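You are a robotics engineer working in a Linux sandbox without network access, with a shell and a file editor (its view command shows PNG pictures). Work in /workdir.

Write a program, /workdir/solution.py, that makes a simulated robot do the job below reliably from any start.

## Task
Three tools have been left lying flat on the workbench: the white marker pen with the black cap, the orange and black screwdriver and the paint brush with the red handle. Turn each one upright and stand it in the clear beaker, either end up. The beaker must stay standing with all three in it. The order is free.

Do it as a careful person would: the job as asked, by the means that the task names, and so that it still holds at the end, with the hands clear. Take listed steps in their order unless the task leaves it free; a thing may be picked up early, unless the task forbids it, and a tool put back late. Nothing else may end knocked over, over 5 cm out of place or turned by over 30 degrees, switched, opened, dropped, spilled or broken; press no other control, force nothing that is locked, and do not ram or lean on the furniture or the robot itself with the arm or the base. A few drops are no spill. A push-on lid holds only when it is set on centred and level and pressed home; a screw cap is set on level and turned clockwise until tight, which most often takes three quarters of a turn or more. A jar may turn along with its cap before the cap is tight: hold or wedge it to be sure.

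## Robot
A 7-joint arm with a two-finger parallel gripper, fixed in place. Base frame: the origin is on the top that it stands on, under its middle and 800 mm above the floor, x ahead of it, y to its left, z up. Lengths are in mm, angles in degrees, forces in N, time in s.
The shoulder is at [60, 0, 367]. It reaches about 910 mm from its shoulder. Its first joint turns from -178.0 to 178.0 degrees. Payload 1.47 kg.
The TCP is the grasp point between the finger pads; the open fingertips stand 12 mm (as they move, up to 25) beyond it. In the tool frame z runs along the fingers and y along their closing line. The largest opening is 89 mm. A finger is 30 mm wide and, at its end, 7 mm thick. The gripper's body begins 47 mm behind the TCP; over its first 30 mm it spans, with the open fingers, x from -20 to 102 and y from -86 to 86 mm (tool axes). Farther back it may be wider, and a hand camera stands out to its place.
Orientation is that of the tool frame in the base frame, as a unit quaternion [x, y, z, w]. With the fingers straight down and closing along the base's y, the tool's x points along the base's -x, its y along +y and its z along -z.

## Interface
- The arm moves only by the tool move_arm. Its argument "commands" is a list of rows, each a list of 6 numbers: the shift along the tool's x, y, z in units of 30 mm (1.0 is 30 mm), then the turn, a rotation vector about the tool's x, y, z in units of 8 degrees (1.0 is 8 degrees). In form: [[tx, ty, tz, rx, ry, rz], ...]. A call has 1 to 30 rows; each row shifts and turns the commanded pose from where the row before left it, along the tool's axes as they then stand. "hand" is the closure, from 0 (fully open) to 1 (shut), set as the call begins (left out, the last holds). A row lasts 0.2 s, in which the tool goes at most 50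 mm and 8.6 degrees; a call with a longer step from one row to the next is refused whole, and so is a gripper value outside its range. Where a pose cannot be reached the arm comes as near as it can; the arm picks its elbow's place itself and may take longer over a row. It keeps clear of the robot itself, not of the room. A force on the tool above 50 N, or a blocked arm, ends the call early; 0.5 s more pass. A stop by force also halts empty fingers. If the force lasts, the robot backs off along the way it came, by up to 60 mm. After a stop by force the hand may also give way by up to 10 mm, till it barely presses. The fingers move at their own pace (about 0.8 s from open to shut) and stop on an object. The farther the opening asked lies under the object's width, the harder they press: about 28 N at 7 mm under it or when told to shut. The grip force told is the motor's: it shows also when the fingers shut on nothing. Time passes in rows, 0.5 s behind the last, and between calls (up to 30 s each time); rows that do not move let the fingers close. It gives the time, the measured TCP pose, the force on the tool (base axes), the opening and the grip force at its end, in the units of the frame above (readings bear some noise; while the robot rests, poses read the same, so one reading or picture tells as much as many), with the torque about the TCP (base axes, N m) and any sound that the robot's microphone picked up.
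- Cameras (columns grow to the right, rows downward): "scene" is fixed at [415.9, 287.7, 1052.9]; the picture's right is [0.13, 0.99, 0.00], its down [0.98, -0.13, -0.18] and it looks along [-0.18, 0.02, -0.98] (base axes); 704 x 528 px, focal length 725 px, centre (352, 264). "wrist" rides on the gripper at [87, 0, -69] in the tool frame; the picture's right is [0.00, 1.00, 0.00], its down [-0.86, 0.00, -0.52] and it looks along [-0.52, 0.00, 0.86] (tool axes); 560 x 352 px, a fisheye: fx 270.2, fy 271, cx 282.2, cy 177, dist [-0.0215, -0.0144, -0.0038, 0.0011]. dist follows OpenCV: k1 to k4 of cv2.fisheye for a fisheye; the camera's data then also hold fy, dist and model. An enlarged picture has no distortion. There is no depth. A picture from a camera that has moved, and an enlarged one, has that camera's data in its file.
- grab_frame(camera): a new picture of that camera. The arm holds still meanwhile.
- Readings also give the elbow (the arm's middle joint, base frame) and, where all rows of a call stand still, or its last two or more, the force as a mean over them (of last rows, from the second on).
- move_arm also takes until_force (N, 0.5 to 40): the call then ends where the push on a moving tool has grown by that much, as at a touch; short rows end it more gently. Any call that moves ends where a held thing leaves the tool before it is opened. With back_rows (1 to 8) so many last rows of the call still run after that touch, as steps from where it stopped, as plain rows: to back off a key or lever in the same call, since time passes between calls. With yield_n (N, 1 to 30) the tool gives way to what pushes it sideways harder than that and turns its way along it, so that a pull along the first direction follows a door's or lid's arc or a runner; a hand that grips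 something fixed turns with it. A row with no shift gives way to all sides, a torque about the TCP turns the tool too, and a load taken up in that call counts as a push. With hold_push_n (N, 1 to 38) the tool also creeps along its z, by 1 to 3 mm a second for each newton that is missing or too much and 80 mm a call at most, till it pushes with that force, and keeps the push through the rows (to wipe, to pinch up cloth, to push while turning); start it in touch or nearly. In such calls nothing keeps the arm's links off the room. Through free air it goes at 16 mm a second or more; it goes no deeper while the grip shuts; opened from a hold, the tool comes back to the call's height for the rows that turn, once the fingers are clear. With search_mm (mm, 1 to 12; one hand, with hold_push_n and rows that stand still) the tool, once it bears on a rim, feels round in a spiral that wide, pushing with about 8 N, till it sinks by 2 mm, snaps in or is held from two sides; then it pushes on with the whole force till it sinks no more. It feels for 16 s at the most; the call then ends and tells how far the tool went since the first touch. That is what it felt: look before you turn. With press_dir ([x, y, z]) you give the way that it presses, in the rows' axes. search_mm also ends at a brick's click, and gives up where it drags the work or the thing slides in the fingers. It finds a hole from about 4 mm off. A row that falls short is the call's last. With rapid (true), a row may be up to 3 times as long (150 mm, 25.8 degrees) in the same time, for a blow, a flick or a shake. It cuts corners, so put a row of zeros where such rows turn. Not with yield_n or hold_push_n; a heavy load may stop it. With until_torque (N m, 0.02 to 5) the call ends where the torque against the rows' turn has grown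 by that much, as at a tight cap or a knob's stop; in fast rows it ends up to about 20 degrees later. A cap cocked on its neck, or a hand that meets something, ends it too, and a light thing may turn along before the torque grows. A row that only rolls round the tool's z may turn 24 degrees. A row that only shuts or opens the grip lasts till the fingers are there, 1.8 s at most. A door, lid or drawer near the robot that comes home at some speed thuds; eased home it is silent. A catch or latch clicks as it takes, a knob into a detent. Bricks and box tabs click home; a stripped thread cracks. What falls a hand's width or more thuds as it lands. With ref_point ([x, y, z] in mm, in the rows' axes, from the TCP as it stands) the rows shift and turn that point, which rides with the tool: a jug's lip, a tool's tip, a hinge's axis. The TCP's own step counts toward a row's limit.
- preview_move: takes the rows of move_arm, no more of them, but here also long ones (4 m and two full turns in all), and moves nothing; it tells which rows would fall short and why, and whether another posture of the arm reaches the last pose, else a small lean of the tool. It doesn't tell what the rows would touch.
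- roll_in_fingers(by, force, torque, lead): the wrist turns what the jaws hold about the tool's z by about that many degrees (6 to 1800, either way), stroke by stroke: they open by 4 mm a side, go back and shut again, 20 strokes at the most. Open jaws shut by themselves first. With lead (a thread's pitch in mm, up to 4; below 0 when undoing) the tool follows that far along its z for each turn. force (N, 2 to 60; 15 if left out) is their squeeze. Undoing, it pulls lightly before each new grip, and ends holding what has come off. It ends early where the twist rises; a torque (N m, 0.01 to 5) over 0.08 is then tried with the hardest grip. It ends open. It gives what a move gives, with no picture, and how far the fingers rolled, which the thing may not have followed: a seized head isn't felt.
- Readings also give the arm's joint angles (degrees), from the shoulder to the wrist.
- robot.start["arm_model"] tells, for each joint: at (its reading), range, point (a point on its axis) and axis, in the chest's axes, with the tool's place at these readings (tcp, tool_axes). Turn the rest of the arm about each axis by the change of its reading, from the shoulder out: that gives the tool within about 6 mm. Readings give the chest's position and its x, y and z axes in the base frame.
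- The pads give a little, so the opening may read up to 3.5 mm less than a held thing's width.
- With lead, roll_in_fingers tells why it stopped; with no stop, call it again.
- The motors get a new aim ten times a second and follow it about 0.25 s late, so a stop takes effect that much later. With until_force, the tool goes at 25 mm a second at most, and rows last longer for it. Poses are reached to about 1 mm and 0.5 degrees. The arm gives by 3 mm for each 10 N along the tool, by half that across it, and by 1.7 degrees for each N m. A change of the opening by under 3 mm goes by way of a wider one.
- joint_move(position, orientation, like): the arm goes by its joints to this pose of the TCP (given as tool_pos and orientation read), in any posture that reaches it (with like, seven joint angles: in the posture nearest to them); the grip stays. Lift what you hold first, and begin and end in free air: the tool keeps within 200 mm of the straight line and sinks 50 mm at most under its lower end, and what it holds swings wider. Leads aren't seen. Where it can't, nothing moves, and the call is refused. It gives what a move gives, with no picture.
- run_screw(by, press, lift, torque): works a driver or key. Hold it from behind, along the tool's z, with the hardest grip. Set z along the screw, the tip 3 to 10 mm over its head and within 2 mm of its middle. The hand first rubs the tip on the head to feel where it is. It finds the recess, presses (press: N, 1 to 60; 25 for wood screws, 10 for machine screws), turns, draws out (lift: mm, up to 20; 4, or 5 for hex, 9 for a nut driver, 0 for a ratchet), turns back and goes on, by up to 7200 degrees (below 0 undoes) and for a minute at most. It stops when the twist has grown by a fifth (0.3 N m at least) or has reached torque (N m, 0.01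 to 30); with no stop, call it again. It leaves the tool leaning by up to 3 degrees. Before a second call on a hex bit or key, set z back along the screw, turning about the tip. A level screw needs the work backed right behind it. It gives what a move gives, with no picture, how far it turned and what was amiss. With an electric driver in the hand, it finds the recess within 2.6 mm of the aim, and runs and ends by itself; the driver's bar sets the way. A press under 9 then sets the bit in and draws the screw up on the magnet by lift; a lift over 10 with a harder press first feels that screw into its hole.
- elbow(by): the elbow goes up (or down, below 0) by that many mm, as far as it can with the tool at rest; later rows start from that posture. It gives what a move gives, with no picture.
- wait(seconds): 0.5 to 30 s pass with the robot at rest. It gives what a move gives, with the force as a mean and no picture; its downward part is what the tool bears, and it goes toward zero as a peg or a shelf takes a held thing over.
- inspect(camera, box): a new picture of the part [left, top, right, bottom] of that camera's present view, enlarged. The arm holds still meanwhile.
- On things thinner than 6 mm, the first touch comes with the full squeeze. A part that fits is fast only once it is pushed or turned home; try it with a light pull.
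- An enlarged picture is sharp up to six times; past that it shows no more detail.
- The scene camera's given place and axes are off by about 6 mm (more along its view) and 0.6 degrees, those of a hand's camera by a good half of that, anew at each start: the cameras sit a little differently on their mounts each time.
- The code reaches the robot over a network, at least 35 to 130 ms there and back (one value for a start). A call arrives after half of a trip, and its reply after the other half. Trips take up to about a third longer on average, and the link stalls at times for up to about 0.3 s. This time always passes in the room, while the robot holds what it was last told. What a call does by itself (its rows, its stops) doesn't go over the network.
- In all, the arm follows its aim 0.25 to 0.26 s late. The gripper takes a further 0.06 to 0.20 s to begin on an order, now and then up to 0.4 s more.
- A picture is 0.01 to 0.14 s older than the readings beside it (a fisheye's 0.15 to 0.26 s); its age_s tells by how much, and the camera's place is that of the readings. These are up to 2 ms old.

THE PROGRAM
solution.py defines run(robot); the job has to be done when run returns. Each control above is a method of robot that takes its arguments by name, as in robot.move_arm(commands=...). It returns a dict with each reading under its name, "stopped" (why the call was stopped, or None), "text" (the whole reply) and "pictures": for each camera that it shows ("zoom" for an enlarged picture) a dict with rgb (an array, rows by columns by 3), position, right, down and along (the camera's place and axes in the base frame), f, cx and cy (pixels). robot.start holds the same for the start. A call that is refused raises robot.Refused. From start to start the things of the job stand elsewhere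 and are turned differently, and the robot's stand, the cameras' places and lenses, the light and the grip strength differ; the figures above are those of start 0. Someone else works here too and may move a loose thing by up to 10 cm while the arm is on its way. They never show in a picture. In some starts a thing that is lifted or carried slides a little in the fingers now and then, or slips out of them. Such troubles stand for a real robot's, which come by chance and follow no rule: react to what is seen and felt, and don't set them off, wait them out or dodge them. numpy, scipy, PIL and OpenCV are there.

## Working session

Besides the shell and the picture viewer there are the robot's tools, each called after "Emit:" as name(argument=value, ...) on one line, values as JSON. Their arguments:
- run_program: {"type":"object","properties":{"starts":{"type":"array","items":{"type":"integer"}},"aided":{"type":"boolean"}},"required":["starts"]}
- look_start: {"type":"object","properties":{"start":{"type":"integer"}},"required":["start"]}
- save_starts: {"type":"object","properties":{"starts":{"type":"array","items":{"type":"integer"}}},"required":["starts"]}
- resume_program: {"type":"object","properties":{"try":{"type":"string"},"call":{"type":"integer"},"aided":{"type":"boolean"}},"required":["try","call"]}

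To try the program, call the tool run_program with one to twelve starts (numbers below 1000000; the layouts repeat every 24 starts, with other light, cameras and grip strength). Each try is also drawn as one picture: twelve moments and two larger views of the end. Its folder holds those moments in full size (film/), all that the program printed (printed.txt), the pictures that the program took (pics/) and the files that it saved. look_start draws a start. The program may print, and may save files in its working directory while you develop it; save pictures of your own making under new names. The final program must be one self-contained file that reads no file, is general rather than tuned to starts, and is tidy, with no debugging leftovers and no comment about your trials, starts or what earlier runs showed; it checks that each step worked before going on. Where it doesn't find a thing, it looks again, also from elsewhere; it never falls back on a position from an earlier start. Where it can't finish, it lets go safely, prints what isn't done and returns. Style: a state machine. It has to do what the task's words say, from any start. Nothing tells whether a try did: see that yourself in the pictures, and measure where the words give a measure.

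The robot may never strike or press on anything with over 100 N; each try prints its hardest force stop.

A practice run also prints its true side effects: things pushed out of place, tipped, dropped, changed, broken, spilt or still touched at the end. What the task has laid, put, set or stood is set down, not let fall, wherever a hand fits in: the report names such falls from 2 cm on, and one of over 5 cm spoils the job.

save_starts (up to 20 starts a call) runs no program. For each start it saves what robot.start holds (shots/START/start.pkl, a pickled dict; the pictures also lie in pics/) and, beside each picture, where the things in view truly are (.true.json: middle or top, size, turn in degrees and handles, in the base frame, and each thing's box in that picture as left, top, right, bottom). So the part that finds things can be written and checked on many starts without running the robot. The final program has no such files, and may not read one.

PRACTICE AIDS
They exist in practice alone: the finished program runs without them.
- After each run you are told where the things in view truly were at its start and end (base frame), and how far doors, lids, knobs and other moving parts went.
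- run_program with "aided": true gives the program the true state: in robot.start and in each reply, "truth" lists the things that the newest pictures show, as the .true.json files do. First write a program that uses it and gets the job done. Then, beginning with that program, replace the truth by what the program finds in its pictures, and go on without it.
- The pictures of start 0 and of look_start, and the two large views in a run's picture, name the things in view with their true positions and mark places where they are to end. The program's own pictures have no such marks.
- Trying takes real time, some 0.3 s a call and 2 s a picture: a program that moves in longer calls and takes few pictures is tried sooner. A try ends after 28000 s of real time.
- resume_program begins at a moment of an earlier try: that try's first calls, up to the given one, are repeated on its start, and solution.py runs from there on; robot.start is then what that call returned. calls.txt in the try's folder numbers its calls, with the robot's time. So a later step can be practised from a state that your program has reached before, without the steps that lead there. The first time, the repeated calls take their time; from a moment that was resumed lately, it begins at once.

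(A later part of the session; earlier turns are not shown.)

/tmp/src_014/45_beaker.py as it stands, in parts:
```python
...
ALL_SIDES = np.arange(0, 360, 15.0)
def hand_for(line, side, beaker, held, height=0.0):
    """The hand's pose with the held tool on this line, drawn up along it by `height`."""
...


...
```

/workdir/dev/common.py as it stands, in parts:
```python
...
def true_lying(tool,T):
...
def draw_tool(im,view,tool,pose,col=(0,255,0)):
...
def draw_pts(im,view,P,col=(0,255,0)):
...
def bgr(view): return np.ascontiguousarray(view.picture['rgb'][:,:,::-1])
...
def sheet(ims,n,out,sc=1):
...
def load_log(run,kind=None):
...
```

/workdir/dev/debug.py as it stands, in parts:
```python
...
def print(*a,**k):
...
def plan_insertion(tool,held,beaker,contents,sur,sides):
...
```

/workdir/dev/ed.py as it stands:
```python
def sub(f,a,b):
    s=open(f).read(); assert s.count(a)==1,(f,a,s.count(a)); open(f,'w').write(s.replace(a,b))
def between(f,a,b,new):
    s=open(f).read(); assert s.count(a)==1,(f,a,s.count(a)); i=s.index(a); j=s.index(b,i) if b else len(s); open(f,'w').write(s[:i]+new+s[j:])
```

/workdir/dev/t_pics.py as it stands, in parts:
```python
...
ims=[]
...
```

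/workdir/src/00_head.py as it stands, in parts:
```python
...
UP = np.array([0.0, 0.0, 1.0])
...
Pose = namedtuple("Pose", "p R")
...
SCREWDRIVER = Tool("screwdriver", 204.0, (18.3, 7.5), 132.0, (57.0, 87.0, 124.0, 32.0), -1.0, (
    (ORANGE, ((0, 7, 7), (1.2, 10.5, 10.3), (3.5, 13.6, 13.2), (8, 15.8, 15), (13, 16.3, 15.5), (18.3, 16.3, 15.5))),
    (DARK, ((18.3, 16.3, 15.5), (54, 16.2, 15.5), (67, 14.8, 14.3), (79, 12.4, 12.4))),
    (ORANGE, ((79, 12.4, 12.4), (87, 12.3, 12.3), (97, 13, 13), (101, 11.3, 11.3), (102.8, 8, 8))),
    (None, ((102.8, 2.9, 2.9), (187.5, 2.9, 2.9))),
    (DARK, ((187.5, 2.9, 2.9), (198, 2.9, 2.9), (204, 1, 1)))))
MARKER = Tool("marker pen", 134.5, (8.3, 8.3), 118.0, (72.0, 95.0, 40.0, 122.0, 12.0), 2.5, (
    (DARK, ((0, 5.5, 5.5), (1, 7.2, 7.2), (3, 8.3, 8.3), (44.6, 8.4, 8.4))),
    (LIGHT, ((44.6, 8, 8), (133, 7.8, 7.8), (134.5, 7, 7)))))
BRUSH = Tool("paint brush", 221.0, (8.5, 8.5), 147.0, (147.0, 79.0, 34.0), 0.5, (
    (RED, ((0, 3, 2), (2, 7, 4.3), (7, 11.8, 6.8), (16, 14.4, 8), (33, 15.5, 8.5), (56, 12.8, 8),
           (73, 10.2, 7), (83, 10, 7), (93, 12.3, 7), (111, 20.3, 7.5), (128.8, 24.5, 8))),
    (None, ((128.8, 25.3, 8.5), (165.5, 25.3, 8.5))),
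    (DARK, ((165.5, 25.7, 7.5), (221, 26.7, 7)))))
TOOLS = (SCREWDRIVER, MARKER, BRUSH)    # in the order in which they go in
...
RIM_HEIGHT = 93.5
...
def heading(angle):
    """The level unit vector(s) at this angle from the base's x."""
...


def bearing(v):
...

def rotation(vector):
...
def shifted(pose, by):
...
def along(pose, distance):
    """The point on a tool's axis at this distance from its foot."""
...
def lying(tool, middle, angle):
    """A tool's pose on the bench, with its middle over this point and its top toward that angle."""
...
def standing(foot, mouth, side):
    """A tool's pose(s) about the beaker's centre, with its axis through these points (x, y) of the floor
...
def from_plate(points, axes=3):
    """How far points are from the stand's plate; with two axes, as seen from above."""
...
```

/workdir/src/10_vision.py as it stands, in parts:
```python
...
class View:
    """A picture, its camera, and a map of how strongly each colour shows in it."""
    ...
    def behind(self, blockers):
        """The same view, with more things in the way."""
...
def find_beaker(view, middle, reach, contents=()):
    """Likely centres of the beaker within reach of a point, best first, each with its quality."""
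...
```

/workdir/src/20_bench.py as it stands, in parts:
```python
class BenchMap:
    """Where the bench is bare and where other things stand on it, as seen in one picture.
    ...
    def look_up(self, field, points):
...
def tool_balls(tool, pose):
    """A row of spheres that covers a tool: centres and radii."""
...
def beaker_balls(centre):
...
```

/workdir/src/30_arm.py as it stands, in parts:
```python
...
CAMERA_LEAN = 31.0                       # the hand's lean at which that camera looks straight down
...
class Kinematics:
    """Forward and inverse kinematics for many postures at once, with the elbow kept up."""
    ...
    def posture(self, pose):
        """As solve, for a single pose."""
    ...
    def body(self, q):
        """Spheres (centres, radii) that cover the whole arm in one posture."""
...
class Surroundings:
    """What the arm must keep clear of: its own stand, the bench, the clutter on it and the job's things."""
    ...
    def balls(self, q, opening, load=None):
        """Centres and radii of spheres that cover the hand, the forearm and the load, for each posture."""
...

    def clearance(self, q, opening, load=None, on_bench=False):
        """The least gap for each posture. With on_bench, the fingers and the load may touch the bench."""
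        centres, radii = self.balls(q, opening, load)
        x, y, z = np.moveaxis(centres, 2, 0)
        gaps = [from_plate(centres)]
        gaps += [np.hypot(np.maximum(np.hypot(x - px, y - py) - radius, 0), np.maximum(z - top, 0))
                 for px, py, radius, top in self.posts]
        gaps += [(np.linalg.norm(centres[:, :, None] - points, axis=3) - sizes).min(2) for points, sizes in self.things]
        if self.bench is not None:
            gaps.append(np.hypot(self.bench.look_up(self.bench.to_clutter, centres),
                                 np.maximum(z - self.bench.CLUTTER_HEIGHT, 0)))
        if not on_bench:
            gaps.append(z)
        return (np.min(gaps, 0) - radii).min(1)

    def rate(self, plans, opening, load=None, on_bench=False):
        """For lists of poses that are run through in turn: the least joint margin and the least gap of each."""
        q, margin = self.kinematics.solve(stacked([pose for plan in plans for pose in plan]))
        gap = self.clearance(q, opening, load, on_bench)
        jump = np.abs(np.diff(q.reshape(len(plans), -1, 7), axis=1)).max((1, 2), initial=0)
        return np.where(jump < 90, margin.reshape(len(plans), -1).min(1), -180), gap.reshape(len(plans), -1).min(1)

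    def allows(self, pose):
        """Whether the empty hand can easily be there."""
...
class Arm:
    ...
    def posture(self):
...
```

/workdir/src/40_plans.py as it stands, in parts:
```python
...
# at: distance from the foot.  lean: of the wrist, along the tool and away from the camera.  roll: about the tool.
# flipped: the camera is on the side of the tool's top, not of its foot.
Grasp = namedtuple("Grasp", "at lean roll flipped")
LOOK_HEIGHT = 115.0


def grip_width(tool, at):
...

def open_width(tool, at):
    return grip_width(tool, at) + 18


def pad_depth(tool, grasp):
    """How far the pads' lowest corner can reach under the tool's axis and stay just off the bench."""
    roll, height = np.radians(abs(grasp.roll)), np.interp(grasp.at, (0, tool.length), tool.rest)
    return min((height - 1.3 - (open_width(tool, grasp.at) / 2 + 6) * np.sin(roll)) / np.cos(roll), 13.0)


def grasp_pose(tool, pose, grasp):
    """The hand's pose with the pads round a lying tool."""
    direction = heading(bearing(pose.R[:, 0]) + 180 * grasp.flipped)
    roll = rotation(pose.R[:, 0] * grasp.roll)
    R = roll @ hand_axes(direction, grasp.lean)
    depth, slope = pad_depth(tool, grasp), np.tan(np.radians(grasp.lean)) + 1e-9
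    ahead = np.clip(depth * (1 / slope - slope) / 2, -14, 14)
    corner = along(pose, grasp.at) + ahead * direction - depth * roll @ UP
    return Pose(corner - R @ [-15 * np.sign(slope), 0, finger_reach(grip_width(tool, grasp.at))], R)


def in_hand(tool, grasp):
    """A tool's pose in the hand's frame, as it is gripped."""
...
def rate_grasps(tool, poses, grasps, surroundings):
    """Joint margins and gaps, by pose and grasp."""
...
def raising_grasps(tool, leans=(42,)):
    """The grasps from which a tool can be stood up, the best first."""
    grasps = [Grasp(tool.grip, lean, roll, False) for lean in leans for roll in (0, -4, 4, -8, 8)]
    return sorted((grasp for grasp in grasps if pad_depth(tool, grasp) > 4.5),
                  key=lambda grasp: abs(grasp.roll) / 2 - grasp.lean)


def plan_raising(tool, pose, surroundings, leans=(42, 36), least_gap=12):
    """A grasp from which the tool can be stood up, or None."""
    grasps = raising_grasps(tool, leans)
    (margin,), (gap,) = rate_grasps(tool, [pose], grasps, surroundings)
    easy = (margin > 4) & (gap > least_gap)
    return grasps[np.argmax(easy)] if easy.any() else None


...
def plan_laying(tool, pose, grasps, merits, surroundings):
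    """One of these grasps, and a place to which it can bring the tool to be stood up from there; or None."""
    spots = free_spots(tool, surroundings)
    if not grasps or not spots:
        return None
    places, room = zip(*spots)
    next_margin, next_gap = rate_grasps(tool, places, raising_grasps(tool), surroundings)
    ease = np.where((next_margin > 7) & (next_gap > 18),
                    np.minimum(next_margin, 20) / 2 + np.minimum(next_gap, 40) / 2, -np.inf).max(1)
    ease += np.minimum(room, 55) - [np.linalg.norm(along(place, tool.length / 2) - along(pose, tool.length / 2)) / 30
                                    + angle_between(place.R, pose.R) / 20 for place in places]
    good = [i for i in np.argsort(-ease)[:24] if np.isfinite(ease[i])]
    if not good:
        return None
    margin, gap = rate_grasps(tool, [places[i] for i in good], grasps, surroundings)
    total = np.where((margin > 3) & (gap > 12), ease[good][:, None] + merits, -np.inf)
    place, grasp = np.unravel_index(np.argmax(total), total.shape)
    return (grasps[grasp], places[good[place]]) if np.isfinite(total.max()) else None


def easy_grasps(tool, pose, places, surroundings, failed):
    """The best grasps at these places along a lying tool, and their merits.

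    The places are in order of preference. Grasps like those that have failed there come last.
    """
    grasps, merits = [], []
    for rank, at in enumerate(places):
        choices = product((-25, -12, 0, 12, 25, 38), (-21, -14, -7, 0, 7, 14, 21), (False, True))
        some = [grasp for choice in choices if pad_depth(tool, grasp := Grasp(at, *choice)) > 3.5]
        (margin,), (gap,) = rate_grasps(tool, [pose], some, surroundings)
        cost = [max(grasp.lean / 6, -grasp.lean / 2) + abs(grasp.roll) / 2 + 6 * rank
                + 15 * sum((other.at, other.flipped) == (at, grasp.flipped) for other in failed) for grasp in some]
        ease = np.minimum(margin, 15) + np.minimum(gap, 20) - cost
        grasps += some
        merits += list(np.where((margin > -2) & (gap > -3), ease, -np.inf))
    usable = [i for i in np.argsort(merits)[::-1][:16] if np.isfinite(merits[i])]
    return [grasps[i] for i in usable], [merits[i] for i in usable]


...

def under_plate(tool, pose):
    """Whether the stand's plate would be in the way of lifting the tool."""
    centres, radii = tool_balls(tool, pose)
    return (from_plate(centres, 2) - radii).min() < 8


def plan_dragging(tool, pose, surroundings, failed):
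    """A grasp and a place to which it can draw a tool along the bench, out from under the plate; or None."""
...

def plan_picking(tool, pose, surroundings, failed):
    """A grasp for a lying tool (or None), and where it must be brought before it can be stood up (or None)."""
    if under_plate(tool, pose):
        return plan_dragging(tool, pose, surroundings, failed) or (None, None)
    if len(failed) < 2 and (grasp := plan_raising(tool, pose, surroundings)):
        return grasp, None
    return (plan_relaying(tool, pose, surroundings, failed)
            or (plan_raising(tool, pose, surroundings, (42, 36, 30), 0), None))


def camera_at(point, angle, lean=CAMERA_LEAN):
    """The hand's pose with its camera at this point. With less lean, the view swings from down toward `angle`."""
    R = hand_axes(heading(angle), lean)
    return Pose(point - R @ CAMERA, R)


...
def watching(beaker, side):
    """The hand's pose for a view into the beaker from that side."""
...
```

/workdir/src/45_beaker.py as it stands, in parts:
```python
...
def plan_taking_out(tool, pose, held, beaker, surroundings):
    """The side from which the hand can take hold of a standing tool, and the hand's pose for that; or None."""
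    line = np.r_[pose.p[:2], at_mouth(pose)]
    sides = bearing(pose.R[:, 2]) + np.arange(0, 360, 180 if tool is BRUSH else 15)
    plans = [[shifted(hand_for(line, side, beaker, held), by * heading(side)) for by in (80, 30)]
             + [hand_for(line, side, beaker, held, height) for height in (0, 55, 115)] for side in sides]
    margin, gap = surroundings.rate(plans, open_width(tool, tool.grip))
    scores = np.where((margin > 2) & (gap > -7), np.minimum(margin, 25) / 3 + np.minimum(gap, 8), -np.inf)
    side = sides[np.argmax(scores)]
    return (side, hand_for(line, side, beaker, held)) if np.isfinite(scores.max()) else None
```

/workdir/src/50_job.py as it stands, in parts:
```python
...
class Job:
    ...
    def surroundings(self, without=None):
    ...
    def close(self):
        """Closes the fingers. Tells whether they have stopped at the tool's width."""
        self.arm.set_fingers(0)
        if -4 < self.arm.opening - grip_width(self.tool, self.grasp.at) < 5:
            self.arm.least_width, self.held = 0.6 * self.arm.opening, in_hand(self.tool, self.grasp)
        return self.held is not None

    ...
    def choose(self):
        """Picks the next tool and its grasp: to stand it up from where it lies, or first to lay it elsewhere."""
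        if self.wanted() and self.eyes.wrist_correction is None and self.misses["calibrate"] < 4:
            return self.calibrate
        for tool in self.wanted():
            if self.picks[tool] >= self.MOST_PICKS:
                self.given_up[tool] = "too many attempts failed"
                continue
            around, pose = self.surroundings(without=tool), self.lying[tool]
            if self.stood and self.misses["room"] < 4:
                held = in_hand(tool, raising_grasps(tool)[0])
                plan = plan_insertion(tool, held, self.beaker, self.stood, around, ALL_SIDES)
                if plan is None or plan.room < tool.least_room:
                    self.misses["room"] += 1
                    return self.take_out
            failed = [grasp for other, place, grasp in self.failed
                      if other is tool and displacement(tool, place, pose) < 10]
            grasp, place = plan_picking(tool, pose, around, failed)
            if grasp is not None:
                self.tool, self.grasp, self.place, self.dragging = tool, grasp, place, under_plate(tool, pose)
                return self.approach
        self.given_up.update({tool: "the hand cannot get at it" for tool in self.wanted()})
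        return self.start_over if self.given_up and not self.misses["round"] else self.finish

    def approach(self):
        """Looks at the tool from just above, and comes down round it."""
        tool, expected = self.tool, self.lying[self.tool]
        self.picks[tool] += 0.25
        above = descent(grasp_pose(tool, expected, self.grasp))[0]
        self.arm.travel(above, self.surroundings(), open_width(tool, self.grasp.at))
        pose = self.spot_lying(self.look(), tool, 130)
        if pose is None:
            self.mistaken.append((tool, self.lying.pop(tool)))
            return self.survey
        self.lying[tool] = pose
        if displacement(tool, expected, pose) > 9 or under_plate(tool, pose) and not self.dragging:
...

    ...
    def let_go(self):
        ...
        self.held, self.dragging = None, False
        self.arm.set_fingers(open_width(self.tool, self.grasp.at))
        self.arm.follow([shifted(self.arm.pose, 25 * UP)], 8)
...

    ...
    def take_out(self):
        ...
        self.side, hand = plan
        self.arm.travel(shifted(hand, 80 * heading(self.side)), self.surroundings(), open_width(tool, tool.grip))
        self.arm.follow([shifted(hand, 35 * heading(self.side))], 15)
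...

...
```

```bash
cd /workdir; for s in 1320 1323 1324 1325 1327 1330; do echo "--- $s"; grep -A40 "PRELUDE balls" runs/016_start$s/trace.txt | grep -i "PRELUDE\|screwdriver\|stop" | grep -v "== survey\|== choose\|== let_go" | cut -c1-150; done; echo; sed -n 14,30p runs/016_start1322/trace.txt | cut -c1-150
```

```text
--- 1320
      PRELUDE balls under 8 [105.6 290.7  18.3] -89.03442024000292
   32 #16 == approach screwdriver ((32.0, -25, 0, False), 'RELAY')
      lying screwdriver (array([176. , 335.7]), -83) q 0.80/1 last 0.80 err [ 1.3 -0.5 -2.2] tilt -3.0 (true 0)
      lying screwdriver None q 0.29/5 last 0.21 
   45 #23 == grip screwdriver 
   52 #29 == lay_down screwdriver 
      [stop] #33 move_arm stopped in row 5: the force on the tool changed by as much a F [-0.1, -0.3, 0.4] z 32.9 w 33.5
      PRELUDE done
      lying screwdriver (array([106.8, 288.6]), -90) q 0.95/3 last 0.51 err [ 0.5 -1.2 -2.1] tilt -3.0 (true 0)
   69 #40 == approach screwdriver ((32.0, -25, 0, False), 'DRAG')
      lying screwdriver (array([107.3, 289.3]), -90) q 0.71/1 last 0.71 err [ 1.3 -0.5 -2. ] tilt -3.0 (true 0)
      lying screwdriver None q 0.32/5 last 0.26 
   80 #47 == grip screwdriver 
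   85 #51 == drag screwdriver 
      lying screwdriver (array([214. , 289.9]), -91) q 0.85/1 last 0.85 err [ 0.8  0.1 -2. ] tilt -3.0 (true 0)
   95 #57 == approach screwdriver ((57.0, 12, -14, True), 'RELAY')
      lying screwdriver (array([214.2, 289.6]), -90) q 0.95/1 last 0.95 err [ 1.4 -0.2 -2. ] tilt -3.0 (true 0)
      lying screwdriver (array([213.6, 289.6]), -90) q 0.92/1 last 0.92 err [ 1.3 -0.3 -2. ] tilt -3.0 (true 0)
  109 #64 == grip screwdriver 
  115 #70 == lay_down screwdriver 
      [stop] #74 move_arm stopped in row 5: the force on the tool changed by as much a F [-0.8, -0.1, -0.4] z 35.9 w 32.4
      lying screwdriver (array([191.3, 286.6]), -30) q 0.82/1 last 0.82 err [ 1.9  0.1 -2.1] tilt -3.0 (true 0)
--- 1323
      PRELUDE balls under 3 [ 86.  149.7  18.3] 20.504569561189307
   54 #29 == approach screwdriver ((124.0, 0, -21, True), 'RELAY')
      lying screwdriver (array([ 83.9, 248.5]), 14) q 0.81/1 last 0.81 err [-0.5  0.3 -3. ] tilt -3.0 (true 0)
      lying screwdriver None q 0.47/5 last 0.08 
   68 #37 == grip screwdriver 
   73 #41 == lay_down screwdriver 
      [stop] #45 move_arm stopped in row 5: the force on the tool changed by as much a F [0.9, 0.3, -0.6] z 31.8 w 5.8
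      PRELUDE done
      lying screwdriver (array([ 87.6, 151.7]), 21) q 0.88/4 last 0.44 err [ 2.5  2.2 -2. ] tilt -3.0 (true 0)
   94 #51 == approach screwdriver ((124.0, 0, -21, True), 'DRAG')
      lying screwdriver (array([ 86. , 150.5]), 21) q 0.74/1 last 0.74 err [ 0.9  0.6 -1.9] tilt -3.0 (true 0)
      lying screwdriver None q 0.37/5 last 0.08 
  107 #58 == grip screwdriver 
      lying screwdriver (array([ 90.1, 145.3]), 22) q 0.93/1 last 0.93 err [ 2.3  3.5 -2. ] tilt -3.0 (true 22)
  118 #67 == approach screwdriver ((124.0, 38, -14, False), 'DRAG')
      lying screwdriver (array([ 87.6, 143.8]), 22) q 0.93/1 last 0.93 err [-0.3  2.3 -1.9] tilt -3.0 (true 22)
      lying screwdriver (array([ 88.1, 142.6]), 23) q 0.88/1 last 0.88 err [-0.3  2.1 -1.9] tilt -3.0 (true 22)
  131 #75 == grip screwdriver 
  134 #79 == drag screwdriver 
      lying screwdriver (array([192.5, 158.5]), 18) q 0.90/1 last 0.90 err [ 3.   3.4 -2.2] tilt -3.0 (true 0)
  148 #85 == approach screwdriver ((132.0, 42, -8, False), '')
      lying screwdriver (array([190.4, 156.3]), 18) q 0.96/1 last 0.96 err [ 1.   0.8 -2. ] tilt -3.0 (true 0)
--- 1324
      PRELUDE balls under 5 [  -9.8 -186.5   18.3] 35.085162873125434
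   30 #16 == approach screwdriver ((32.0, 38, 21, True), 'RELAY')
      lying screwdriver (array([  62.3, -221.1]), 29) q 0.94/1 last 0.94 err [ 1.  -1.5 -2.1] tilt -3.0 (true 0)
      lying screwdriver (array([  62.2, -220.6]), 29) q 0.84/1 last 0.84 err [ 1.2 -1.5 -2.1] tilt -3.0 (true 0)
   49 #23 == grip screwdriver 
   55 #29 == lay_down screwdriver 
      [stop] #33 move_arm stopped in row 5: the force on the tool changed by as much a F [0.4, -0.3, -0.3] z 39.4 w 33.9
      PRELUDE done
      lying screwdriver (array([  -6.7, -186.9]), 35) q 0.88/4 last 0.25 err [ 5.1 -1.  -2.3] tilt -3.0 (true 0)
   74 #39 == approach screwdriver ((32.0, 38, 21, True), 'DRAG')
      lying screwdriver (array([ -10.2, -187. ]), 35) q 0.90/1 last 0.90 err [ 1.6 -1.1 -2.2] tilt -3.0 (true 0)
      lying screwdriver (array([ -10.6, -186.6]), 35) q 0.76/1 last 0.76 err [ 1.8 -1.5 -2.2] tilt -3.0 (true 0)
   88 #46 == grip screwdriver 
   91 #50 == drag screwdriver 
      lying screwdriver (array([  86.6, -240.7]), 36) q 0.99/1 last 0.99 err [ 3.1 -2.2 -2.4] tilt -3.0 (true 0)
  104 #56 == approach screwdriver ((132.0, 36, 8, False), '')
      lying screwdriver (array([  85.3, -240. ]), 36) q 0.99/1 last 0.99 err [ 1.6 -1.3 -2.4] tilt -3.0 (true 0)
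      lying screwdriver (array([  85.4, -240.3]), 36) q 0.91/1 last 0.91 err [ 1.6 -1.6 -2.4] tilt -3.0 (true 0)
  117 #64 == grip screwdriver 
      SCREWDRIVER GOT
--- 1325
      PRELUDE balls under 4 [233.4 286.7  18.3] -134.99915115008284
   29 #15 == approach screwdriver ((57.0, 0, -14, False), 'RELAY')
      lying screwdriver (array([320.8, 319.8]), -135) q 0.89/1 last 0.89 err [-0.  -1.2 -2.5] tilt -3.0 (true 0)
      lying screwdriver (array([321.8, 321. ]), -135) q 0.77/1 last 0.77 err [ 1.  -0.1 -2.4] tilt -3.0 (true 0)
   64 #22 == grip screwdriver 
   70 #28 == lay_down screwdriver 
      [stop] #32 move_arm stopped in row 5: the force on the tool changed by as much a F [0.2, -0.4, 0.2] z 32.4 w 32.5
      PRELUDE done
      lying screwdriver (array([234.4, 285.7]), -135) q 0.84/4 last 0.15 err [ 1.4 -1.1 -2.2] tilt -3.0 (true 0)
   91 #39 == approach screwdriver ((57.0, 0, -14, False), 'DRAG')
      lying screwdriver (array([233.7, 285.7]), -135) q 0.79/1 last 0.79 err [-0.1 -0.4 -2.3] tilt -3.0 (true 0)
      lying screwdriver (array([234.5, 287. ]), -135) q 0.75/1 last 0.75 err [ 0.7  0.8 -2.2] tilt -3.0 (true 0)
  103 #46 == grip screwdriver 
  107 #50 == drag screwdriver 
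      lying screwdriver (array([381.3, 325.8]), -134) q 0.87/1 last 0.87 err [-0.2 -0.6 -2.4] tilt -3.0 (true 0)
  119 #56 == approach screwdriver ((57.0, -12, 0, False), 'RELAY')
      lying screwdriver (array([382.7, 324.7]), -135) q 0.88/1 last 0.88 err [ 0.1 -0.5 -2.3] tilt -3.0 (true 0)
      lying screwdriver (array([383.5, 325.7]), -135) q 0.66/1 last 0.66 err [ 0.9  0.4 -2.3] tilt -3.0 (true 0)
  131 #63 == grip screwdriver 
  137 #69 == lay_down screwdriver 
      lying screwdriver (array([352.3, 441.4]), -90) q 0.87/1 last 0.87 err [-0.9 -1.5 -2.3] tilt -3.0 (true 0)
--- 1327
      PRELUDE balls under 5 [205.8 315.4  18.3] -129.23706107074221
   29 #15 == approach screwdriver ((57.0, 25, 14, True), 'RELAY')
      lying screwdriver (array([284.6, 373.5]), -127) q 0.95/1 last 0.95 err [ 0.6  0.2 -2. ] tilt -3.0 (true 0)
      lying screwdriver (array([284.5, 373.5]), -127) q 0.88/1 last 0.88 err [ 0.4  0.3 -2. ] tilt -3.0 (true 0)
   46 #23 == grip screwdriver 
   51 #27 == lay_down screwdriver 
      PRELUDE done
      lying screwdriver (array([205.8, 311.4]), -128) q 0.87/2 last 0.50 err [ 2.2 -2.9 -2.2] tilt -3.0 (true 0)
   70 #37 == approach screwdriver ((57.0, 25, 14, True), 'DRAG')
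      lying screwdriver (array([205.6, 313.4]), -129) q 0.99/1 last 0.99 err [ 0.6  0.1 -2.1] tilt -3.0 (true 0)
      lying screwdriver (array([205.4, 313.2]), -129) q 0.94/1 last 0.94 err [ 0.5 -0.1 -2.1] tilt -3.0 (true 0)
   83 #44 == grip screwdriver 
   87 #48 == drag screwdriver 
      lying screwdriver (array([312.5, 309.2]), -129) q 0.89/1 last 0.89 err [ 1.5 -1.8 -2.2] tilt -3.0 (true 0)
  100 #54 == approach screwdriver ((57.0, 12, 14, True), 'RELAY')
      lying screwdriver (array([312.7, 309.9]), -130) q 0.96/1 last 0.96 err [ 0.5 -0.1 -2.2] tilt -3.0 (true 0)
      lying screwdriver (array([312.3, 309.9]), -129) q 0.92/1 last 0.92 err [ 0.3 -0.3 -2.2] tilt -3.0 (true 0)
  113 #61 == grip screwdriver 
  119 #67 == lay_down screwdriver 
      [stop] #71 move_arm stopped in row 5: the force on the tool changed by as much a F [0.5, -0.2, 0.8] z 35.4 w 33.9
      lying screwdriver (array([290.5, 136.5]), 105) q 0.85/1 last 0.85 err [ 2.5  0.8 -2.2] tilt -3.0 (true 0)
--- 1330
      PRELUDE balls under 3 [ 93.8 235.8  18.3] -52.031695414497385
   34 #17 == approach screwdriver ((124.0, 38, -21, False), 'RELAY')
      lying screwdriver (array([153.9, 286. ]), -58) q 0.93/1 last 0.93 err [ 0.8 -1.1 -3.1] tilt -3.0 (true 0)
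      lying screwdriver (array([153.4, 286.9]), -58) q 0.90/1 last 0.90 err [ 0.8  0.  -3.1] tilt -3.0 (true 0)
   49 #24 == grip screwdriver 
   54 #29 == lay_down screwdriver 
      [stop] #34 move_arm stopped in row 15: the held thing left the tool; the commanded pose is now the measured one F [-0.5, 0.0, -0.1] z 37.8 w 0.1
!!!! The screwdriver has slipped out of the fingers.
   63 #34 == after_drop screwdriver 
   64 #35 == after_block screwdriver 
      lying screwdriver (array([245. , 279.5]), -111) q 0.83/5 last 0.16 err [ 3.5  0.3 -2.2] tilt -3.0 (true 22)
   71 #39 == approach screwdriver ((57.0, 12, -14, True), 'RELAY')
      lying screwdriver (array([243.1, 277.3]), -111) q 0.93/1 last 0.93 err [ 1.4 -1.9 -2.3] tilt -3.0 (true 22)
      lying screwdriver (array([242.9, 277.7]), -110) q 0.93/1 last 0.93 err [ 1.6 -1.6 -2.3] tilt -3.0 (true 22)
   87 #46 == grip screwdriver 
   93 #52 == lay_down screwdriver 
      [stop] #53 move_arm stopped in row 2: the held thing left the tool; the commanded pose is now the measured one F [0.1, -0.6, 0.2] z 114.5 w 0.1
!!!! The screwdriver has slipped out of the fingers.
   94 #53 == after_drop screwdriver 
   95 #54 == after_block screwdriver 
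      lying screwdriver (array([282.5, 274.9]), -120) q 0.75/4 last 0.16 err [-1.4  3.  -0.2] tilt -3.0 (true 79)
  102 #58 == approach screwdriver ((57.0, 12, -14, True), 'RELAY')
      lying screwdriver (array([280.2, 274.2]), -120) q 0.84/1 last 0.84 err [-3.1  1.9 -0.3] tilt -3.0 (true 79)
      lying screwdriver (array([280.4, 274.5]), -119) q 0.91/1 last 0.91 err [-2.7  2.1 -0.3] tilt -3.0 (true 79)
  119 #65 == grip screwdriver 
  125 #71 == lay_down screwdriver 
      [stop] #75 move_arm stopped in row 6: the force on the tool changed by as much a F [-0.1, 1.6, -0.3] z 36.9 w 29.5

      beaker [274.7 143.5] q 0.60/6 last 0.59 err [-0.1  0.7]
      lying screwdriver (array([126. , 227.8]), 34) q 0.88/5 last 0.34 err [ 1.9  0.2 -2.3] tilt -3.0 (true 0)
      lying marker pen (array([477.1, 286.9]), 136) q 0.74/73 last 0.09 err [ 0.  -0.4  0.3] tilt 0.0 (true 0)
      lying paint brush (array([538.1, 411.4]), 80) q 0.90/1 last 0.90 err [-0.5 -0.4  0.5] tilt 0.0 (true 0)
      PRELUDE balls under 3 [101.1 143.4  18.3] 39.587730219157145
   32 #16 == approach screwdriver ((124.0, 0, -21, True), 'RELAY')
      lying screwdriver (array([124.2, 229.2]), 35) q 0.85/1 last 0.85 err [-0.2  2.  -2.3] tilt -3.0 (true 0)
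      PRELUDE balls under 2 [115.4 156.6  18.3] 24.972595236082253
   44 #20 == approach screwdriver ((57.0, -25, 0, True), 'RELAY')
      lying screwdriver (array([124.3, 229.1]), 34) q 0.90/1 last 0.90 err [ 0.1  1.7 -2.3] tilt -3.0 (true 0)
      PRELUDE balls under 2 [115.5 156.6  18.3] 24.77809662782039
   49 #23 == approach screwdriver ((57.0, -25, 0, True), 'RELAY')
      lying screwdriver (array([124.2, 229.3]), 34) q 0.90/1 last 0.90 err [-0.1  1.8 -2.3] tilt -3.0 (true 0)
      PRELUDE balls under 2 [115.4 156.7  18.3] 24.785527318231534
   53 #26 == approach screwdriver ((57.0, -25, 0, True), 'RELAY')
      lying screwdriver (array([124.3, 229.4]), 34) q 0.90/1 last 0.90 err [ 0.1  1.9 -2.3] tilt -3.0 (true 0)
      PRELUDE balls under 2 [115.5 156.8  18.3] 24.79019644872355
```

```bash
cd /workdir; grep -A14 "PRELUDE done" runs/016_start1323/trace.txt | cut -c1-170 | tail -8;  grep -A6 "107 #58" runs/016_start1323/trace.txt | cut -c1-170; python dev/t_pics.py 016_start1323:lying:2,3,4,5
```

```text
   94 #51 == choose screwdriver 
   94 #51 == approach screwdriver ((124.0, 0, -21, True), 'DRAG')
      lying screwdriver (array([ 86. , 150.5]), 21) q 0.74/1 last 0.74 err [ 0.9  0.6 -1.9] tilt -3.0 (true 0)
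      lying screwdriver None q 0.37/5 last 0.08 
  107 #58 == grip screwdriver 
  111 #62 == let_go screwdriver 
  115 #65 == survey screwdriver 
      beaker [328.8 431.6] q 0.68/6 last 0.67 err [0.4 0.8]
  107 #58 == grip screwdriver 
  111 #62 == let_go screwdriver 
  115 #65 == survey screwdriver 
      beaker [328.8 431.6] q 0.68/6 last 0.67 err [0.4 0.8]
      lying screwdriver (array([ 90.1, 145.3]), 22) q 0.93/1 last 0.93 err [ 2.3  3.5 -2. ] tilt -3.0 (true 22)
      lying marker pen (array([545.7, 358.2]), 134) q 0.79/1 last 0.79 err [-1.2  1.1  0.3] tilt 0.0 (true 0)
      lying paint brush (array([423.7, 582.8]), -45) q 0.97/1 last 0.97 err [-1.1 -1.2  0.5] tilt 0.0 (true 0)
(560, 560, 3)
```

View /workdir/dev/t.png

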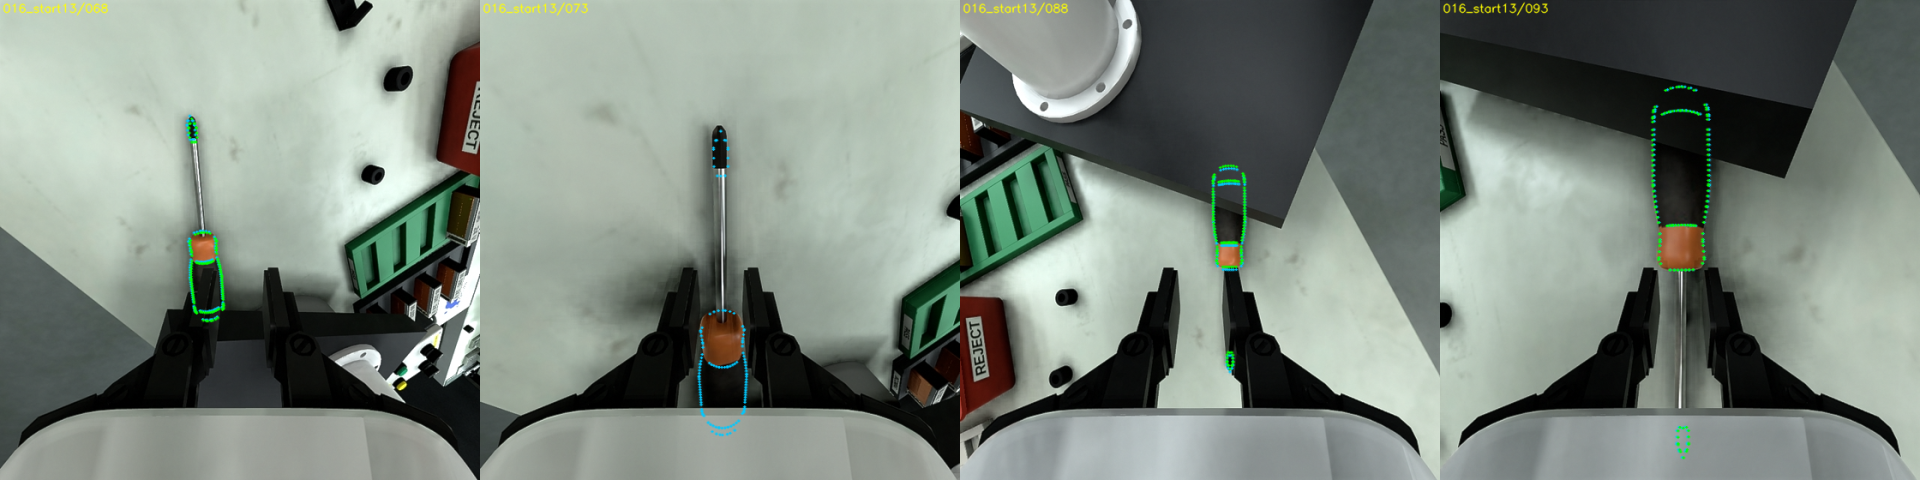

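```bash
cd /workdir; python - <<'E'
exec(open('dev/ed.py').read())
sub('src/40_plans.py',"-grasp.lean / 2) + abs(grasp.roll) / 2 + 6 * rank","-grasp.lean / 2) + grasp.roll ** 2 / 25 + 6 * rank")
E
cat > dev/t_moves.py <<'E'
exec(open('/workdir/dev/common.py').read())
what=sys.argv[2]; rng=np.random.default_rng(2); ims=[]; tot=Counter()
for st in range(12):
    s=pickle.load(open(f'shots/{st}/start.pkl','rb')); T=json.load(open(f'shots/{st}/pics/000_scene.true.json'))['things']
    v=View(s['pictures']['scene']); K=Kinematics(s)
    b=np.array([a for a in T if a['name']=='lab beaker'][0]['centre'],float)*[1,1,0]
    b2=find_beaker(v,b,60)[0][0]; v.camera=shifted(v.camera,b-b2)
    P={t:true_lying(t,T) for t in TOOLS}
    M=BenchMap(v.behind([K.body(np.array(s['joint angles'],float))]),[beaker_balls(b)]+[tool_balls(t,p) for t,p in P.items()])
    im=bgr(v).copy(); c0=Counter()
    if what=='tools':
      for tool in (MARKER,BRUSH):
        n=0; stood={SCREWDRIVER:standing(np.array([14.,0]),np.array([14.,0]),180.)}
        others=[tool_balls(t,shifted(p,b)) for t,p in stood.items()]+([tool_balls(BRUSH,P[BRUSH])] if tool is MARKER else [])
        S=Surroundings(K,M,b,others)
        for _ in range(400):
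            if n>=int(sys.argv[1]): break
            pose=lying(tool,along(P[tool],tool.length/2)+rng.uniform(50,100)*heading(rng.uniform(0,360)),bearing(P[tool].R[:,0])+rng.uniform(-10,10)); c,r=tool_balls(tool,pose)
            if (np.linalg.norm((c-b)[:,:2],axis=1)-r-33).min()<0 or (M.look_up(M.to_clutter,c)-r).min()<0 or M.look_up(M.inland,c.mean(0))<25: continue
            if any((np.linalg.norm(c[:,None]-oc,axis=2)-r[:,None]-orr).min()<0 for oc,orr in others): continue
            n+=1; g,pl=plan_picking(tool,pose,S,[]); c0[tool.name,g is not None]+=1
            if g is None: draw_tool(im,v,tool,pose,(0,0,255)); print(st,tool.name,along(pose,tool.length/2),bearing(pose.R[:,0]))
    else:
        n=0
        for _ in range(400):
            if n>=int(sys.argv[1]): break
            c=b+rng.uniform(60,100)*heading(rng.uniform(0,360))
            if M.look_up(M.to_clutter,c)<36 or M.look_up(M.inland,c)<30 or from_plate(c,2)<38: continue
            if any((np.linalg.norm((bc-c)[:,:2],axis=1)-br).min()<34 for bc,br in (tool_balls(t,p) for t,p in P.items())): continue
            n+=1; stood={}; res='ok'; middle=bearing(c-K.shoulder); S=Surroundings(K,M,c,[tool_balls(t,p) for t,p in P.items()])
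            cal=sum(S.allows(camera_at(c+(RIM_HEIGHT+180)*UP-np.tan(np.radians(CAMERA_LEAN-lean))*170*heading(middle+turn),middle+turn,lean)) for turn,lean in ((90,CAMERA_LEAN),(180,-10),(270,CAMERA_LEAN)))
            if cal<2: res='cal'
            for i,tool in enumerate(TOOLS):
                S=Surroundings(K,M,c,[tool_balls(t,P[t]) for t in TOOLS[i+1:]]+[tool_balls(t,shifted(p,c)) for t,p in stood.items()])
                held=in_hand(tool,raising_grasps(tool)[0]); plan=plan_insertion(tool,held,c,stood,S,ALL_SIDES)
                if plan is None or plan.room<tool.least_room: res='plan '+tool.name; break
                spots=[75*heading(plan.side)+by*heading(plan.side+90) for by in (-62,62)]
                goals=[hand_for(np.tile(sp[:2],2),plan.side,c,held,108) for sp in spots]
                m,g=S.rate([[x] for x in goals],grip_width(tool,tool.grip)); inland=M.look_up(M.inland,c+np.array(spots))
                k=np.argmax(np.minimum(m,12)+np.minimum(g,20)+np.minimum(inland,80)/4)
                if m[k]<-4 or g[k]<0: res='carry '+tool.name; break
                stood[tool]=standing(plan.way[-1][:2],plan.way[-1][2:],plan.side)
                S=Surroundings(K,M,c,[tool_balls(t,shifted(p,c)) for t,p in stood.items()])
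                if sum(S.allows(watching(c,plan.side+t)) for t in (-40,40,-100,100,0,-70,70,180))<2: res='check'
            c0[res]+=1
            if res!='ok': print(st,c,res,cal)
            draw_pts(im,v,c+33*heading(np.arange(0,360,10.)),(0,160,0) if res=='ok' else (0,0,255))
    tot+=c0; ims.append(im)
print(tot); sheet(ims,4,f'dev/t_{what}.png',0.68)
E
(python dev/t_moves.py 15 tools > /tmp/o1 2>&1 & python dev/t_moves.py 14 beaker > /tmp/o2 2>&1; wait); cat /tmp/o1 /tmp/o2
```

```text
1 paint brush [584.6  674.19   8.5 ] -72.6410463555973
1 paint brush [583.77 617.99   8.5 ] -66.41361003070631
1 paint brush [626.76 602.62   8.5 ] -67.21492712256848
1 paint brush [535.77 679.47   8.5 ] -81.47933599910466
1 paint brush [613.21 616.87   8.5 ] -69.00811073684751
1 paint brush [585.45 618.59   8.5 ] -79.62543252487886
3 paint brush [577.11 544.5    8.5 ] -43.502862903948404
3 paint brush [561.5  570.96   8.5 ] -36.12074951701099
3 paint brush [586.14 559.     8.5 ] -46.274490937959506
5 paint brush [528.02 657.64   8.5 ] -42.8875166886892
5 paint brush [549.67 668.16   8.5 ] -39.16129088187283
5 paint brush [595.87 570.42   8.5 ] -41.52824543455914
5 paint brush [535.49 674.14   8.5 ] -38.88719711243486
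5 paint brush [567.38 619.49   8.5 ] -41.07253699491678
5 paint brush [588.99 571.59   8.5 ] -38.12433967357294
5 paint brush [553.15 606.14   8.5 ] -26.444947661698645
5 paint brush [516.61 638.3    8.5 ] -39.32579428037493
5 paint brush [491.91 637.56   8.5 ] -32.037611625362096
9 paint brush [431.75 528.17   8.5 ] -157.53272461542173
9 paint brush [520.03 504.9    8.5 ] -161.4544141413058
9 paint brush [509.05 596.72   8.5 ] -153.52003360474083
9 paint brush [531.56 569.78   8.5 ] -159.9703286724512
9 paint brush [544.79 578.06   8.5 ] -162.42056048080747
9 paint brush [544.15 537.73   8.5 ] -154.29269729031353
9 paint brush [509.78 553.63   8.5 ] -159.99661231695114
9 paint brush [514.57 511.83   8.5 ] -162.34521140089944
9 paint brush [406.12 526.85   8.5 ] -145.20154492481504
10 paint brush [589.82 587.47   8.5 ] 157.8724378998965
Counter({('marker pen', True): 180, ('paint brush', True): 152, ('paint brush', False): 28})
Counter({'ok': 168})
```

```bash
cd /workdir; grep -n "open_width" src/*.py dev/*.py | cut -c1-140; python - <<'E'
exec(open('dev/ed.py').read())
import re
f='src/40_plans.py'
sub(f,'''# flipped: the camera is on the side of the tool's top, not of its foot.
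Grasp = namedtuple("Grasp", "at lean roll flipped")
''','''# flipped: the camera is on the side of the tool's top, not of its foot.
# skew: the fingers come down turned by so much, and turn the tool along with them as they close.
Grasp = namedtuple("Grasp", "at lean roll flipped skew", defaults=(0, False, 0))
''')
sub(f,'''def open_width(tool, at):
    return grip_width(tool, at) + 18
''','''def open_width(tool, grasp):
    skew = np.radians(abs(grasp.skew))
    return (grip_width(tool, grasp.at) + 30 * np.sin(skew)) / np.cos(skew) + 18


def squared(pose, grasp):
    """A lying tool's pose once the fingers have closed on it."""
    centre, turn = along(pose, grasp.at), rotation(grasp.skew * UP)
    return Pose(centre + turn @ (pose.p - centre), turn @ pose.R)
''')
sub(f,'''    direction = heading(bearing(pose.R[:, 0]) + 180 * grasp.flipped)
''','''    pose = squared(pose, grasp)
    direction = heading(bearing(pose.R[:, 0]) + 180 * grasp.flipped)
''')
sub(f,"Grasp(tool.grip, lean, roll, False)","Grasp(tool.grip, lean, roll)")
sub(f,'''    margin, gap = rate_grasps(tool, [places[i] for i in good], grasps, surroundings)
''','''    margin, gap = rate_grasps(tool, [places[i] for i in good], [g._replace(skew=0) for g in grasps], surroundings)
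''')
between(f,"def easy_grasps(","def under_plate(",'''def easy_grasps(tool, pose, places, surroundings, failed, skews=(0,)):
    """The best grasps at these places along a lying tool, and their merits.

    The places are in order of preference. Grasps like those that have failed there come last.
    """
    grasps, merits = [], []
    for (rank, at), skew in product(enumerate(places), skews):
        choices = product((-25, -12, 0, 12, 25, 38), (-21, -14, -7, 0, 7, 14, 21), (False, True))
        some = [grasp for choice in choices if pad_depth(tool, grasp := Grasp(at, *choice, skew)) > 3.5]
        if skew and (grip_width(tool, at) > 33 or not surroundings.has_room(tool, squared(pose, some[0]))):
            continue
        (margin,), (gap,) = rate_grasps(tool, [pose], some, surroundings)
        cost = [max(grasp.lean / 6, -grasp.lean / 2) + grasp.roll ** 2 / 25 + abs(skew) / 3 + 6 * rank
                + 15 * sum((other.at, other.flipped) == (at, grasp.flipped) for other in failed) for grasp in some]
        ease = np.minimum(margin, 15) + np.minimum(gap, 20) - cost
        grasps += some
        merits += list(np.where((margin > -2) & (gap > -3), ease, -np.inf))
    usable = [i for i in np.argsort(merits)[::-1][:16] if np.isfinite(merits[i])]
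    return [grasps[i] for i in usable], [merits[i] for i in usable]


def plan_relaying(tool, pose, surroundings, failed, skews=(0,)):
    """A grasp and a new place for a tool that cannot be stood up from where it lies, or None."""
    return plan_laying(tool, pose, *easy_grasps(tool, pose, tool.balance, surroundings, failed, skews), surroundings)


''')
between(f,"def plan_picking(","def camera_at(",'''def plan_picking(tool, pose, surroundings, failed):
    """A grasp for a lying tool, with the place to which it must be brought first (or None); or None."""
    if under_plate(tool, pose):
        return plan_dragging(tool, pose, surroundings, failed)
    return (len(failed) < 2 and plan_raising(tool, pose, surroundings)
            or plan_relaying(tool, pose, surroundings, failed)
            or plan_raising(tool, pose, surroundings, (42, 36, 30), 0)
            or plan_relaying(tool, pose, surroundings, failed, (-35, -25, -15, 15, 25, 35)))


''')
sub(f,'''    """A grasp from which the tool can be stood up, or None."""''','''    """A grasp from which the tool can be stood up, with no place to bring it to first; or None."""''')
sub(f,"    return grasps[np.argmax(easy)] if easy.any() else None","    return (grasps[np.argmax(easy)], None) if easy.any() else None")
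sub(f,"surroundings.rate(plans, open_width(tool, tool.grip))","surroundings.rate(plans, open_width(tool, raising_grasps(tool)[0]))")
s=open(f).read().replace("open_width(tool, grasp.at)","open_width(tool, grasp)"); open(f,'w').write(s)

f='src/30_arm.py'
between(f,"    def clearance(self","    def rate(",'''    def gaps(self, centres, radii):
        """Each sphere's gap to the nearest thing, the bench apart."""
        x, y, z = np.moveaxis(centres, -1, 0)
        gaps = [from_plate(centres)]
        gaps += [np.hypot(np.maximum(np.hypot(x - px, y - py) - radius, 0), np.maximum(z - top, 0))
                 for px, py, radius, top in self.posts]
        gaps += [(np.linalg.norm(centres[..., None, :] - points, axis=-1) - sizes).min(-1)
                 for points, sizes in self.things]
        if self.bench is not None:
            gaps.append(np.hypot(self.bench.look_up(self.bench.to_clutter, centres),
                                 np.maximum(z - self.bench.CLUTTER_HEIGHT, 0)))
        return np.min(gaps, 0) - radii

    def clearance(self, q, opening, load=None, on_bench=False):
        """The least gap for each posture. With on_bench, the fingers and the load may touch the bench."""
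        centres, radii = self.balls(q, opening, load)
        gaps = self.gaps(centres, radii)
        return (gaps if on_bench else np.minimum(gaps, centres[..., 2] - radii)).min(1)

    def has_room(self, tool, pose):
        """Whether a tool could lie there, clear of everything and well on the bench."""
        inland = self.bench.look_up(self.bench.inland, along(pose, tool.length / 2))
        return inland > 20 and self.gaps(*tool_balls(tool, pose)).min() > 5

''')
f='src/50_job.py'
between(f,"            grasp, place = plan_picking(","                return self.approach",'''            plan = plan_picking(tool, pose, around, failed)
            if plan is not None:
                self.tool, (self.grasp, self.place), self.dragging = tool, plan, under_plate(tool, pose)
''')
sub(f,'''            self.arm.least_width, self.held = 0.6''','''            self.grasp = self.grasp._replace(skew=0)
            self.arm.least_width, self.held = 0.6''')
s=open(f).read().replace("open_width(tool, self.grasp.at)","open_width(tool, self.grasp)").replace("open_width(self.tool, self.grasp.at)","open_width(self.tool, self.grasp)").replace("open_width(tool, tool.grip)","open_width(tool, self.grasp)"); open(f,'w').write(s)

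f='dev/t_moves.py'
sub(f,"g,pl=plan_picking(tool,pose,S,[]); c0[tool.name,g is not None]+=1","g,pl=plan_picking(tool,pose,S,[]) or (None,None); c0[tool.name,g is not None and (g.skew,g.at,pl is None)]+=1")
sub(f,"    im=bgr(v).copy(); c0=Counter()","""    e=load_log(f'runs/013_start{48+st}','bench')[1]; v=e['views'][0]; M=BenchMap(v,e['known'])
    im=bgr(v).copy(); c0=Counter()""")
sub(f,"for tool in (MARKER,BRUSH):","for tool in (BRUSH,):")
sub(f,"print(st,tool.name,along(pose,tool.length/2),bearing(pose.R[:,0]))","print(st,tool.name,along(pose,tool.length/2),bearing(pose.R[:,0]).round(),np.linalg.norm(along(pose,tool.length/2)-K.shoulder).round())")
E
grep -n "open_width" src/*.py | cut -c1-150; python dev/t_moves.py 20 tools
```

```text
src/40_plans.py:13:def open_width(tool, at):
src/40_plans.py:20:    return min((height - 1.3 - (open_width(tool, grasp.at) / 2 + 6) * np.sin(roll)) / np.cos(roll), 13.0)
src/40_plans.py:48:    opening = max(open_width(tool, grasp.at) for grasp in grasps)
src/40_plans.py:150:        margin, gap = surroundings.rate(plans, open_width(tool, grasp.at), load, on_bench=True)
src/45_beaker.py:108:    margin, gap = surroundings.rate(plans, open_width(tool, tool.grip))
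src/50_job.py:248:        self.arm.travel(above, self.surroundings(), open_width(tool, self.grasp.at))
src/50_job.py:313:        self.arm.set_fingers(open_width(self.tool, self.grasp.at))
src/50_job.py:414:        self.arm.travel(shifted(hand, 80 * heading(self.side)), self.surroundings(), open_width(tool, tool.grip))
src/50_job.py:449:        self.arm.follow([shifted(self.arm.pose, 3 * UP)], opening=open_width(self.tool, self.grasp.at), touch=10)
dev/e3.py:32:        arm.travel(way[0],S,open_width(t,g.at)); arm.follow(way[1:-1]); arm.follow([shifted(hand,4*UP)],15); arm.settle(hand)
dev/e4.py:32:        arm.travel(way[0],S,open_width(t,g.at)); arm.follow(way[1:-1]); arm.follow([shifted(hand,4*UP)],15); arm.settle(hand)
dev/e4.py:53:        arm.travel(way[0],S,None,(c,rad)); arm.follow(way[1:-1]+[shifted(hand,3*UP)],15); arm.set_fingers(open_width(t,g.at)); 
src/40_plans.py:14:def open_width(tool, grasp):
src/40_plans.py:28:    return min((height - 1.3 - (open_width(tool, grasp.at) / 2 + 6) * np.sin(roll)) / np.cos(roll), 13.0)
src/40_plans.py:57:    opening = max(open_width(tool, grasp.at) for grasp in grasps)
src/40_plans.py:161:        margin, gap = surroundings.rate(plans, open_width(tool, grasp.at), load, on_bench=True)
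src/45_beaker.py:108:    margin, gap = surroundings.rate(plans, open_width(tool, tool.grip))
src/50_job.py:248:        self.arm.travel(above, self.surroundings(), open_width(tool, self.grasp.at))
src/50_job.py:313:        self.arm.set_fingers(open_width(self.tool, self.grasp.at))
src/50_job.py:414:        self.arm.travel(shifted(hand, 80 * heading(self.side)), self.surroundings(), open_width(tool, tool.grip))
src/50_job.py:449:        self.arm.follow([shifted(self.arm.pose, 3 * UP)], opening=open_width(self.tool, self.grasp.at), touch=10)Traceback (most recent call last):
  File "<stdin>", line 70, in <module>
  File "<string>", line 2, in sub
AssertionError: ('src/40_plans.py', 'surroundings.rate(plans, open_width(tool, tool.grip))', 0)
Traceback (most recent call last):
  File "/workdir/dev/t_moves.py", line 21, in <module>
    n+=1; g,pl=plan_picking(tool,pose,S,[]); c0[tool.name,g is not None]+=1
               ~~~~~~~~~~~~^^^^^^^^^^^^^^^^
  File "/workdir/src/40_plans.py", line 172, in plan_picking
    return (len(failed) < 2 and plan_raising(tool, pose, surroundings)
                                ~~~~~~~~~~~~^^^^^^^^^^^^^^^^^^^^^^^^^^
  File "/workdir/src/40_plans.py", line 71, in plan_raising
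    grasps = raising_grasps(tool, leans)
  File "/workdir/src/40_plans.py", line 65, in raising_grasps
    return sorted((grasp for grasp in grasps if pad_depth(tool, grasp) > 4.5),
  File "/workdir/src/40_plans.py", line 65, in <genexpr>
    return sorted((grasp for grasp in grasps if pad_depth(tool, grasp) > 4.5),
                                                ~~~~~~~~~^^^^^^^^^^^^^
  File "/workdir/src/40_plans.py", line 28, in pad_depth
    return min((height - 1.3 - (open_width(tool, grasp.at) / 2 + 6) * np.sin(roll)) / np.cos(roll), 13.0)
                                ~~~~~~~~~~^^^^^^^^^^^^^^^^
  File "/workdir/src/40_plans.py", line 15, in open_width
    skew = np.radians(abs(grasp.skew))
                          ^^^^^^^^^^
AttributeError: 'float' object has no attribute 'skew'
```

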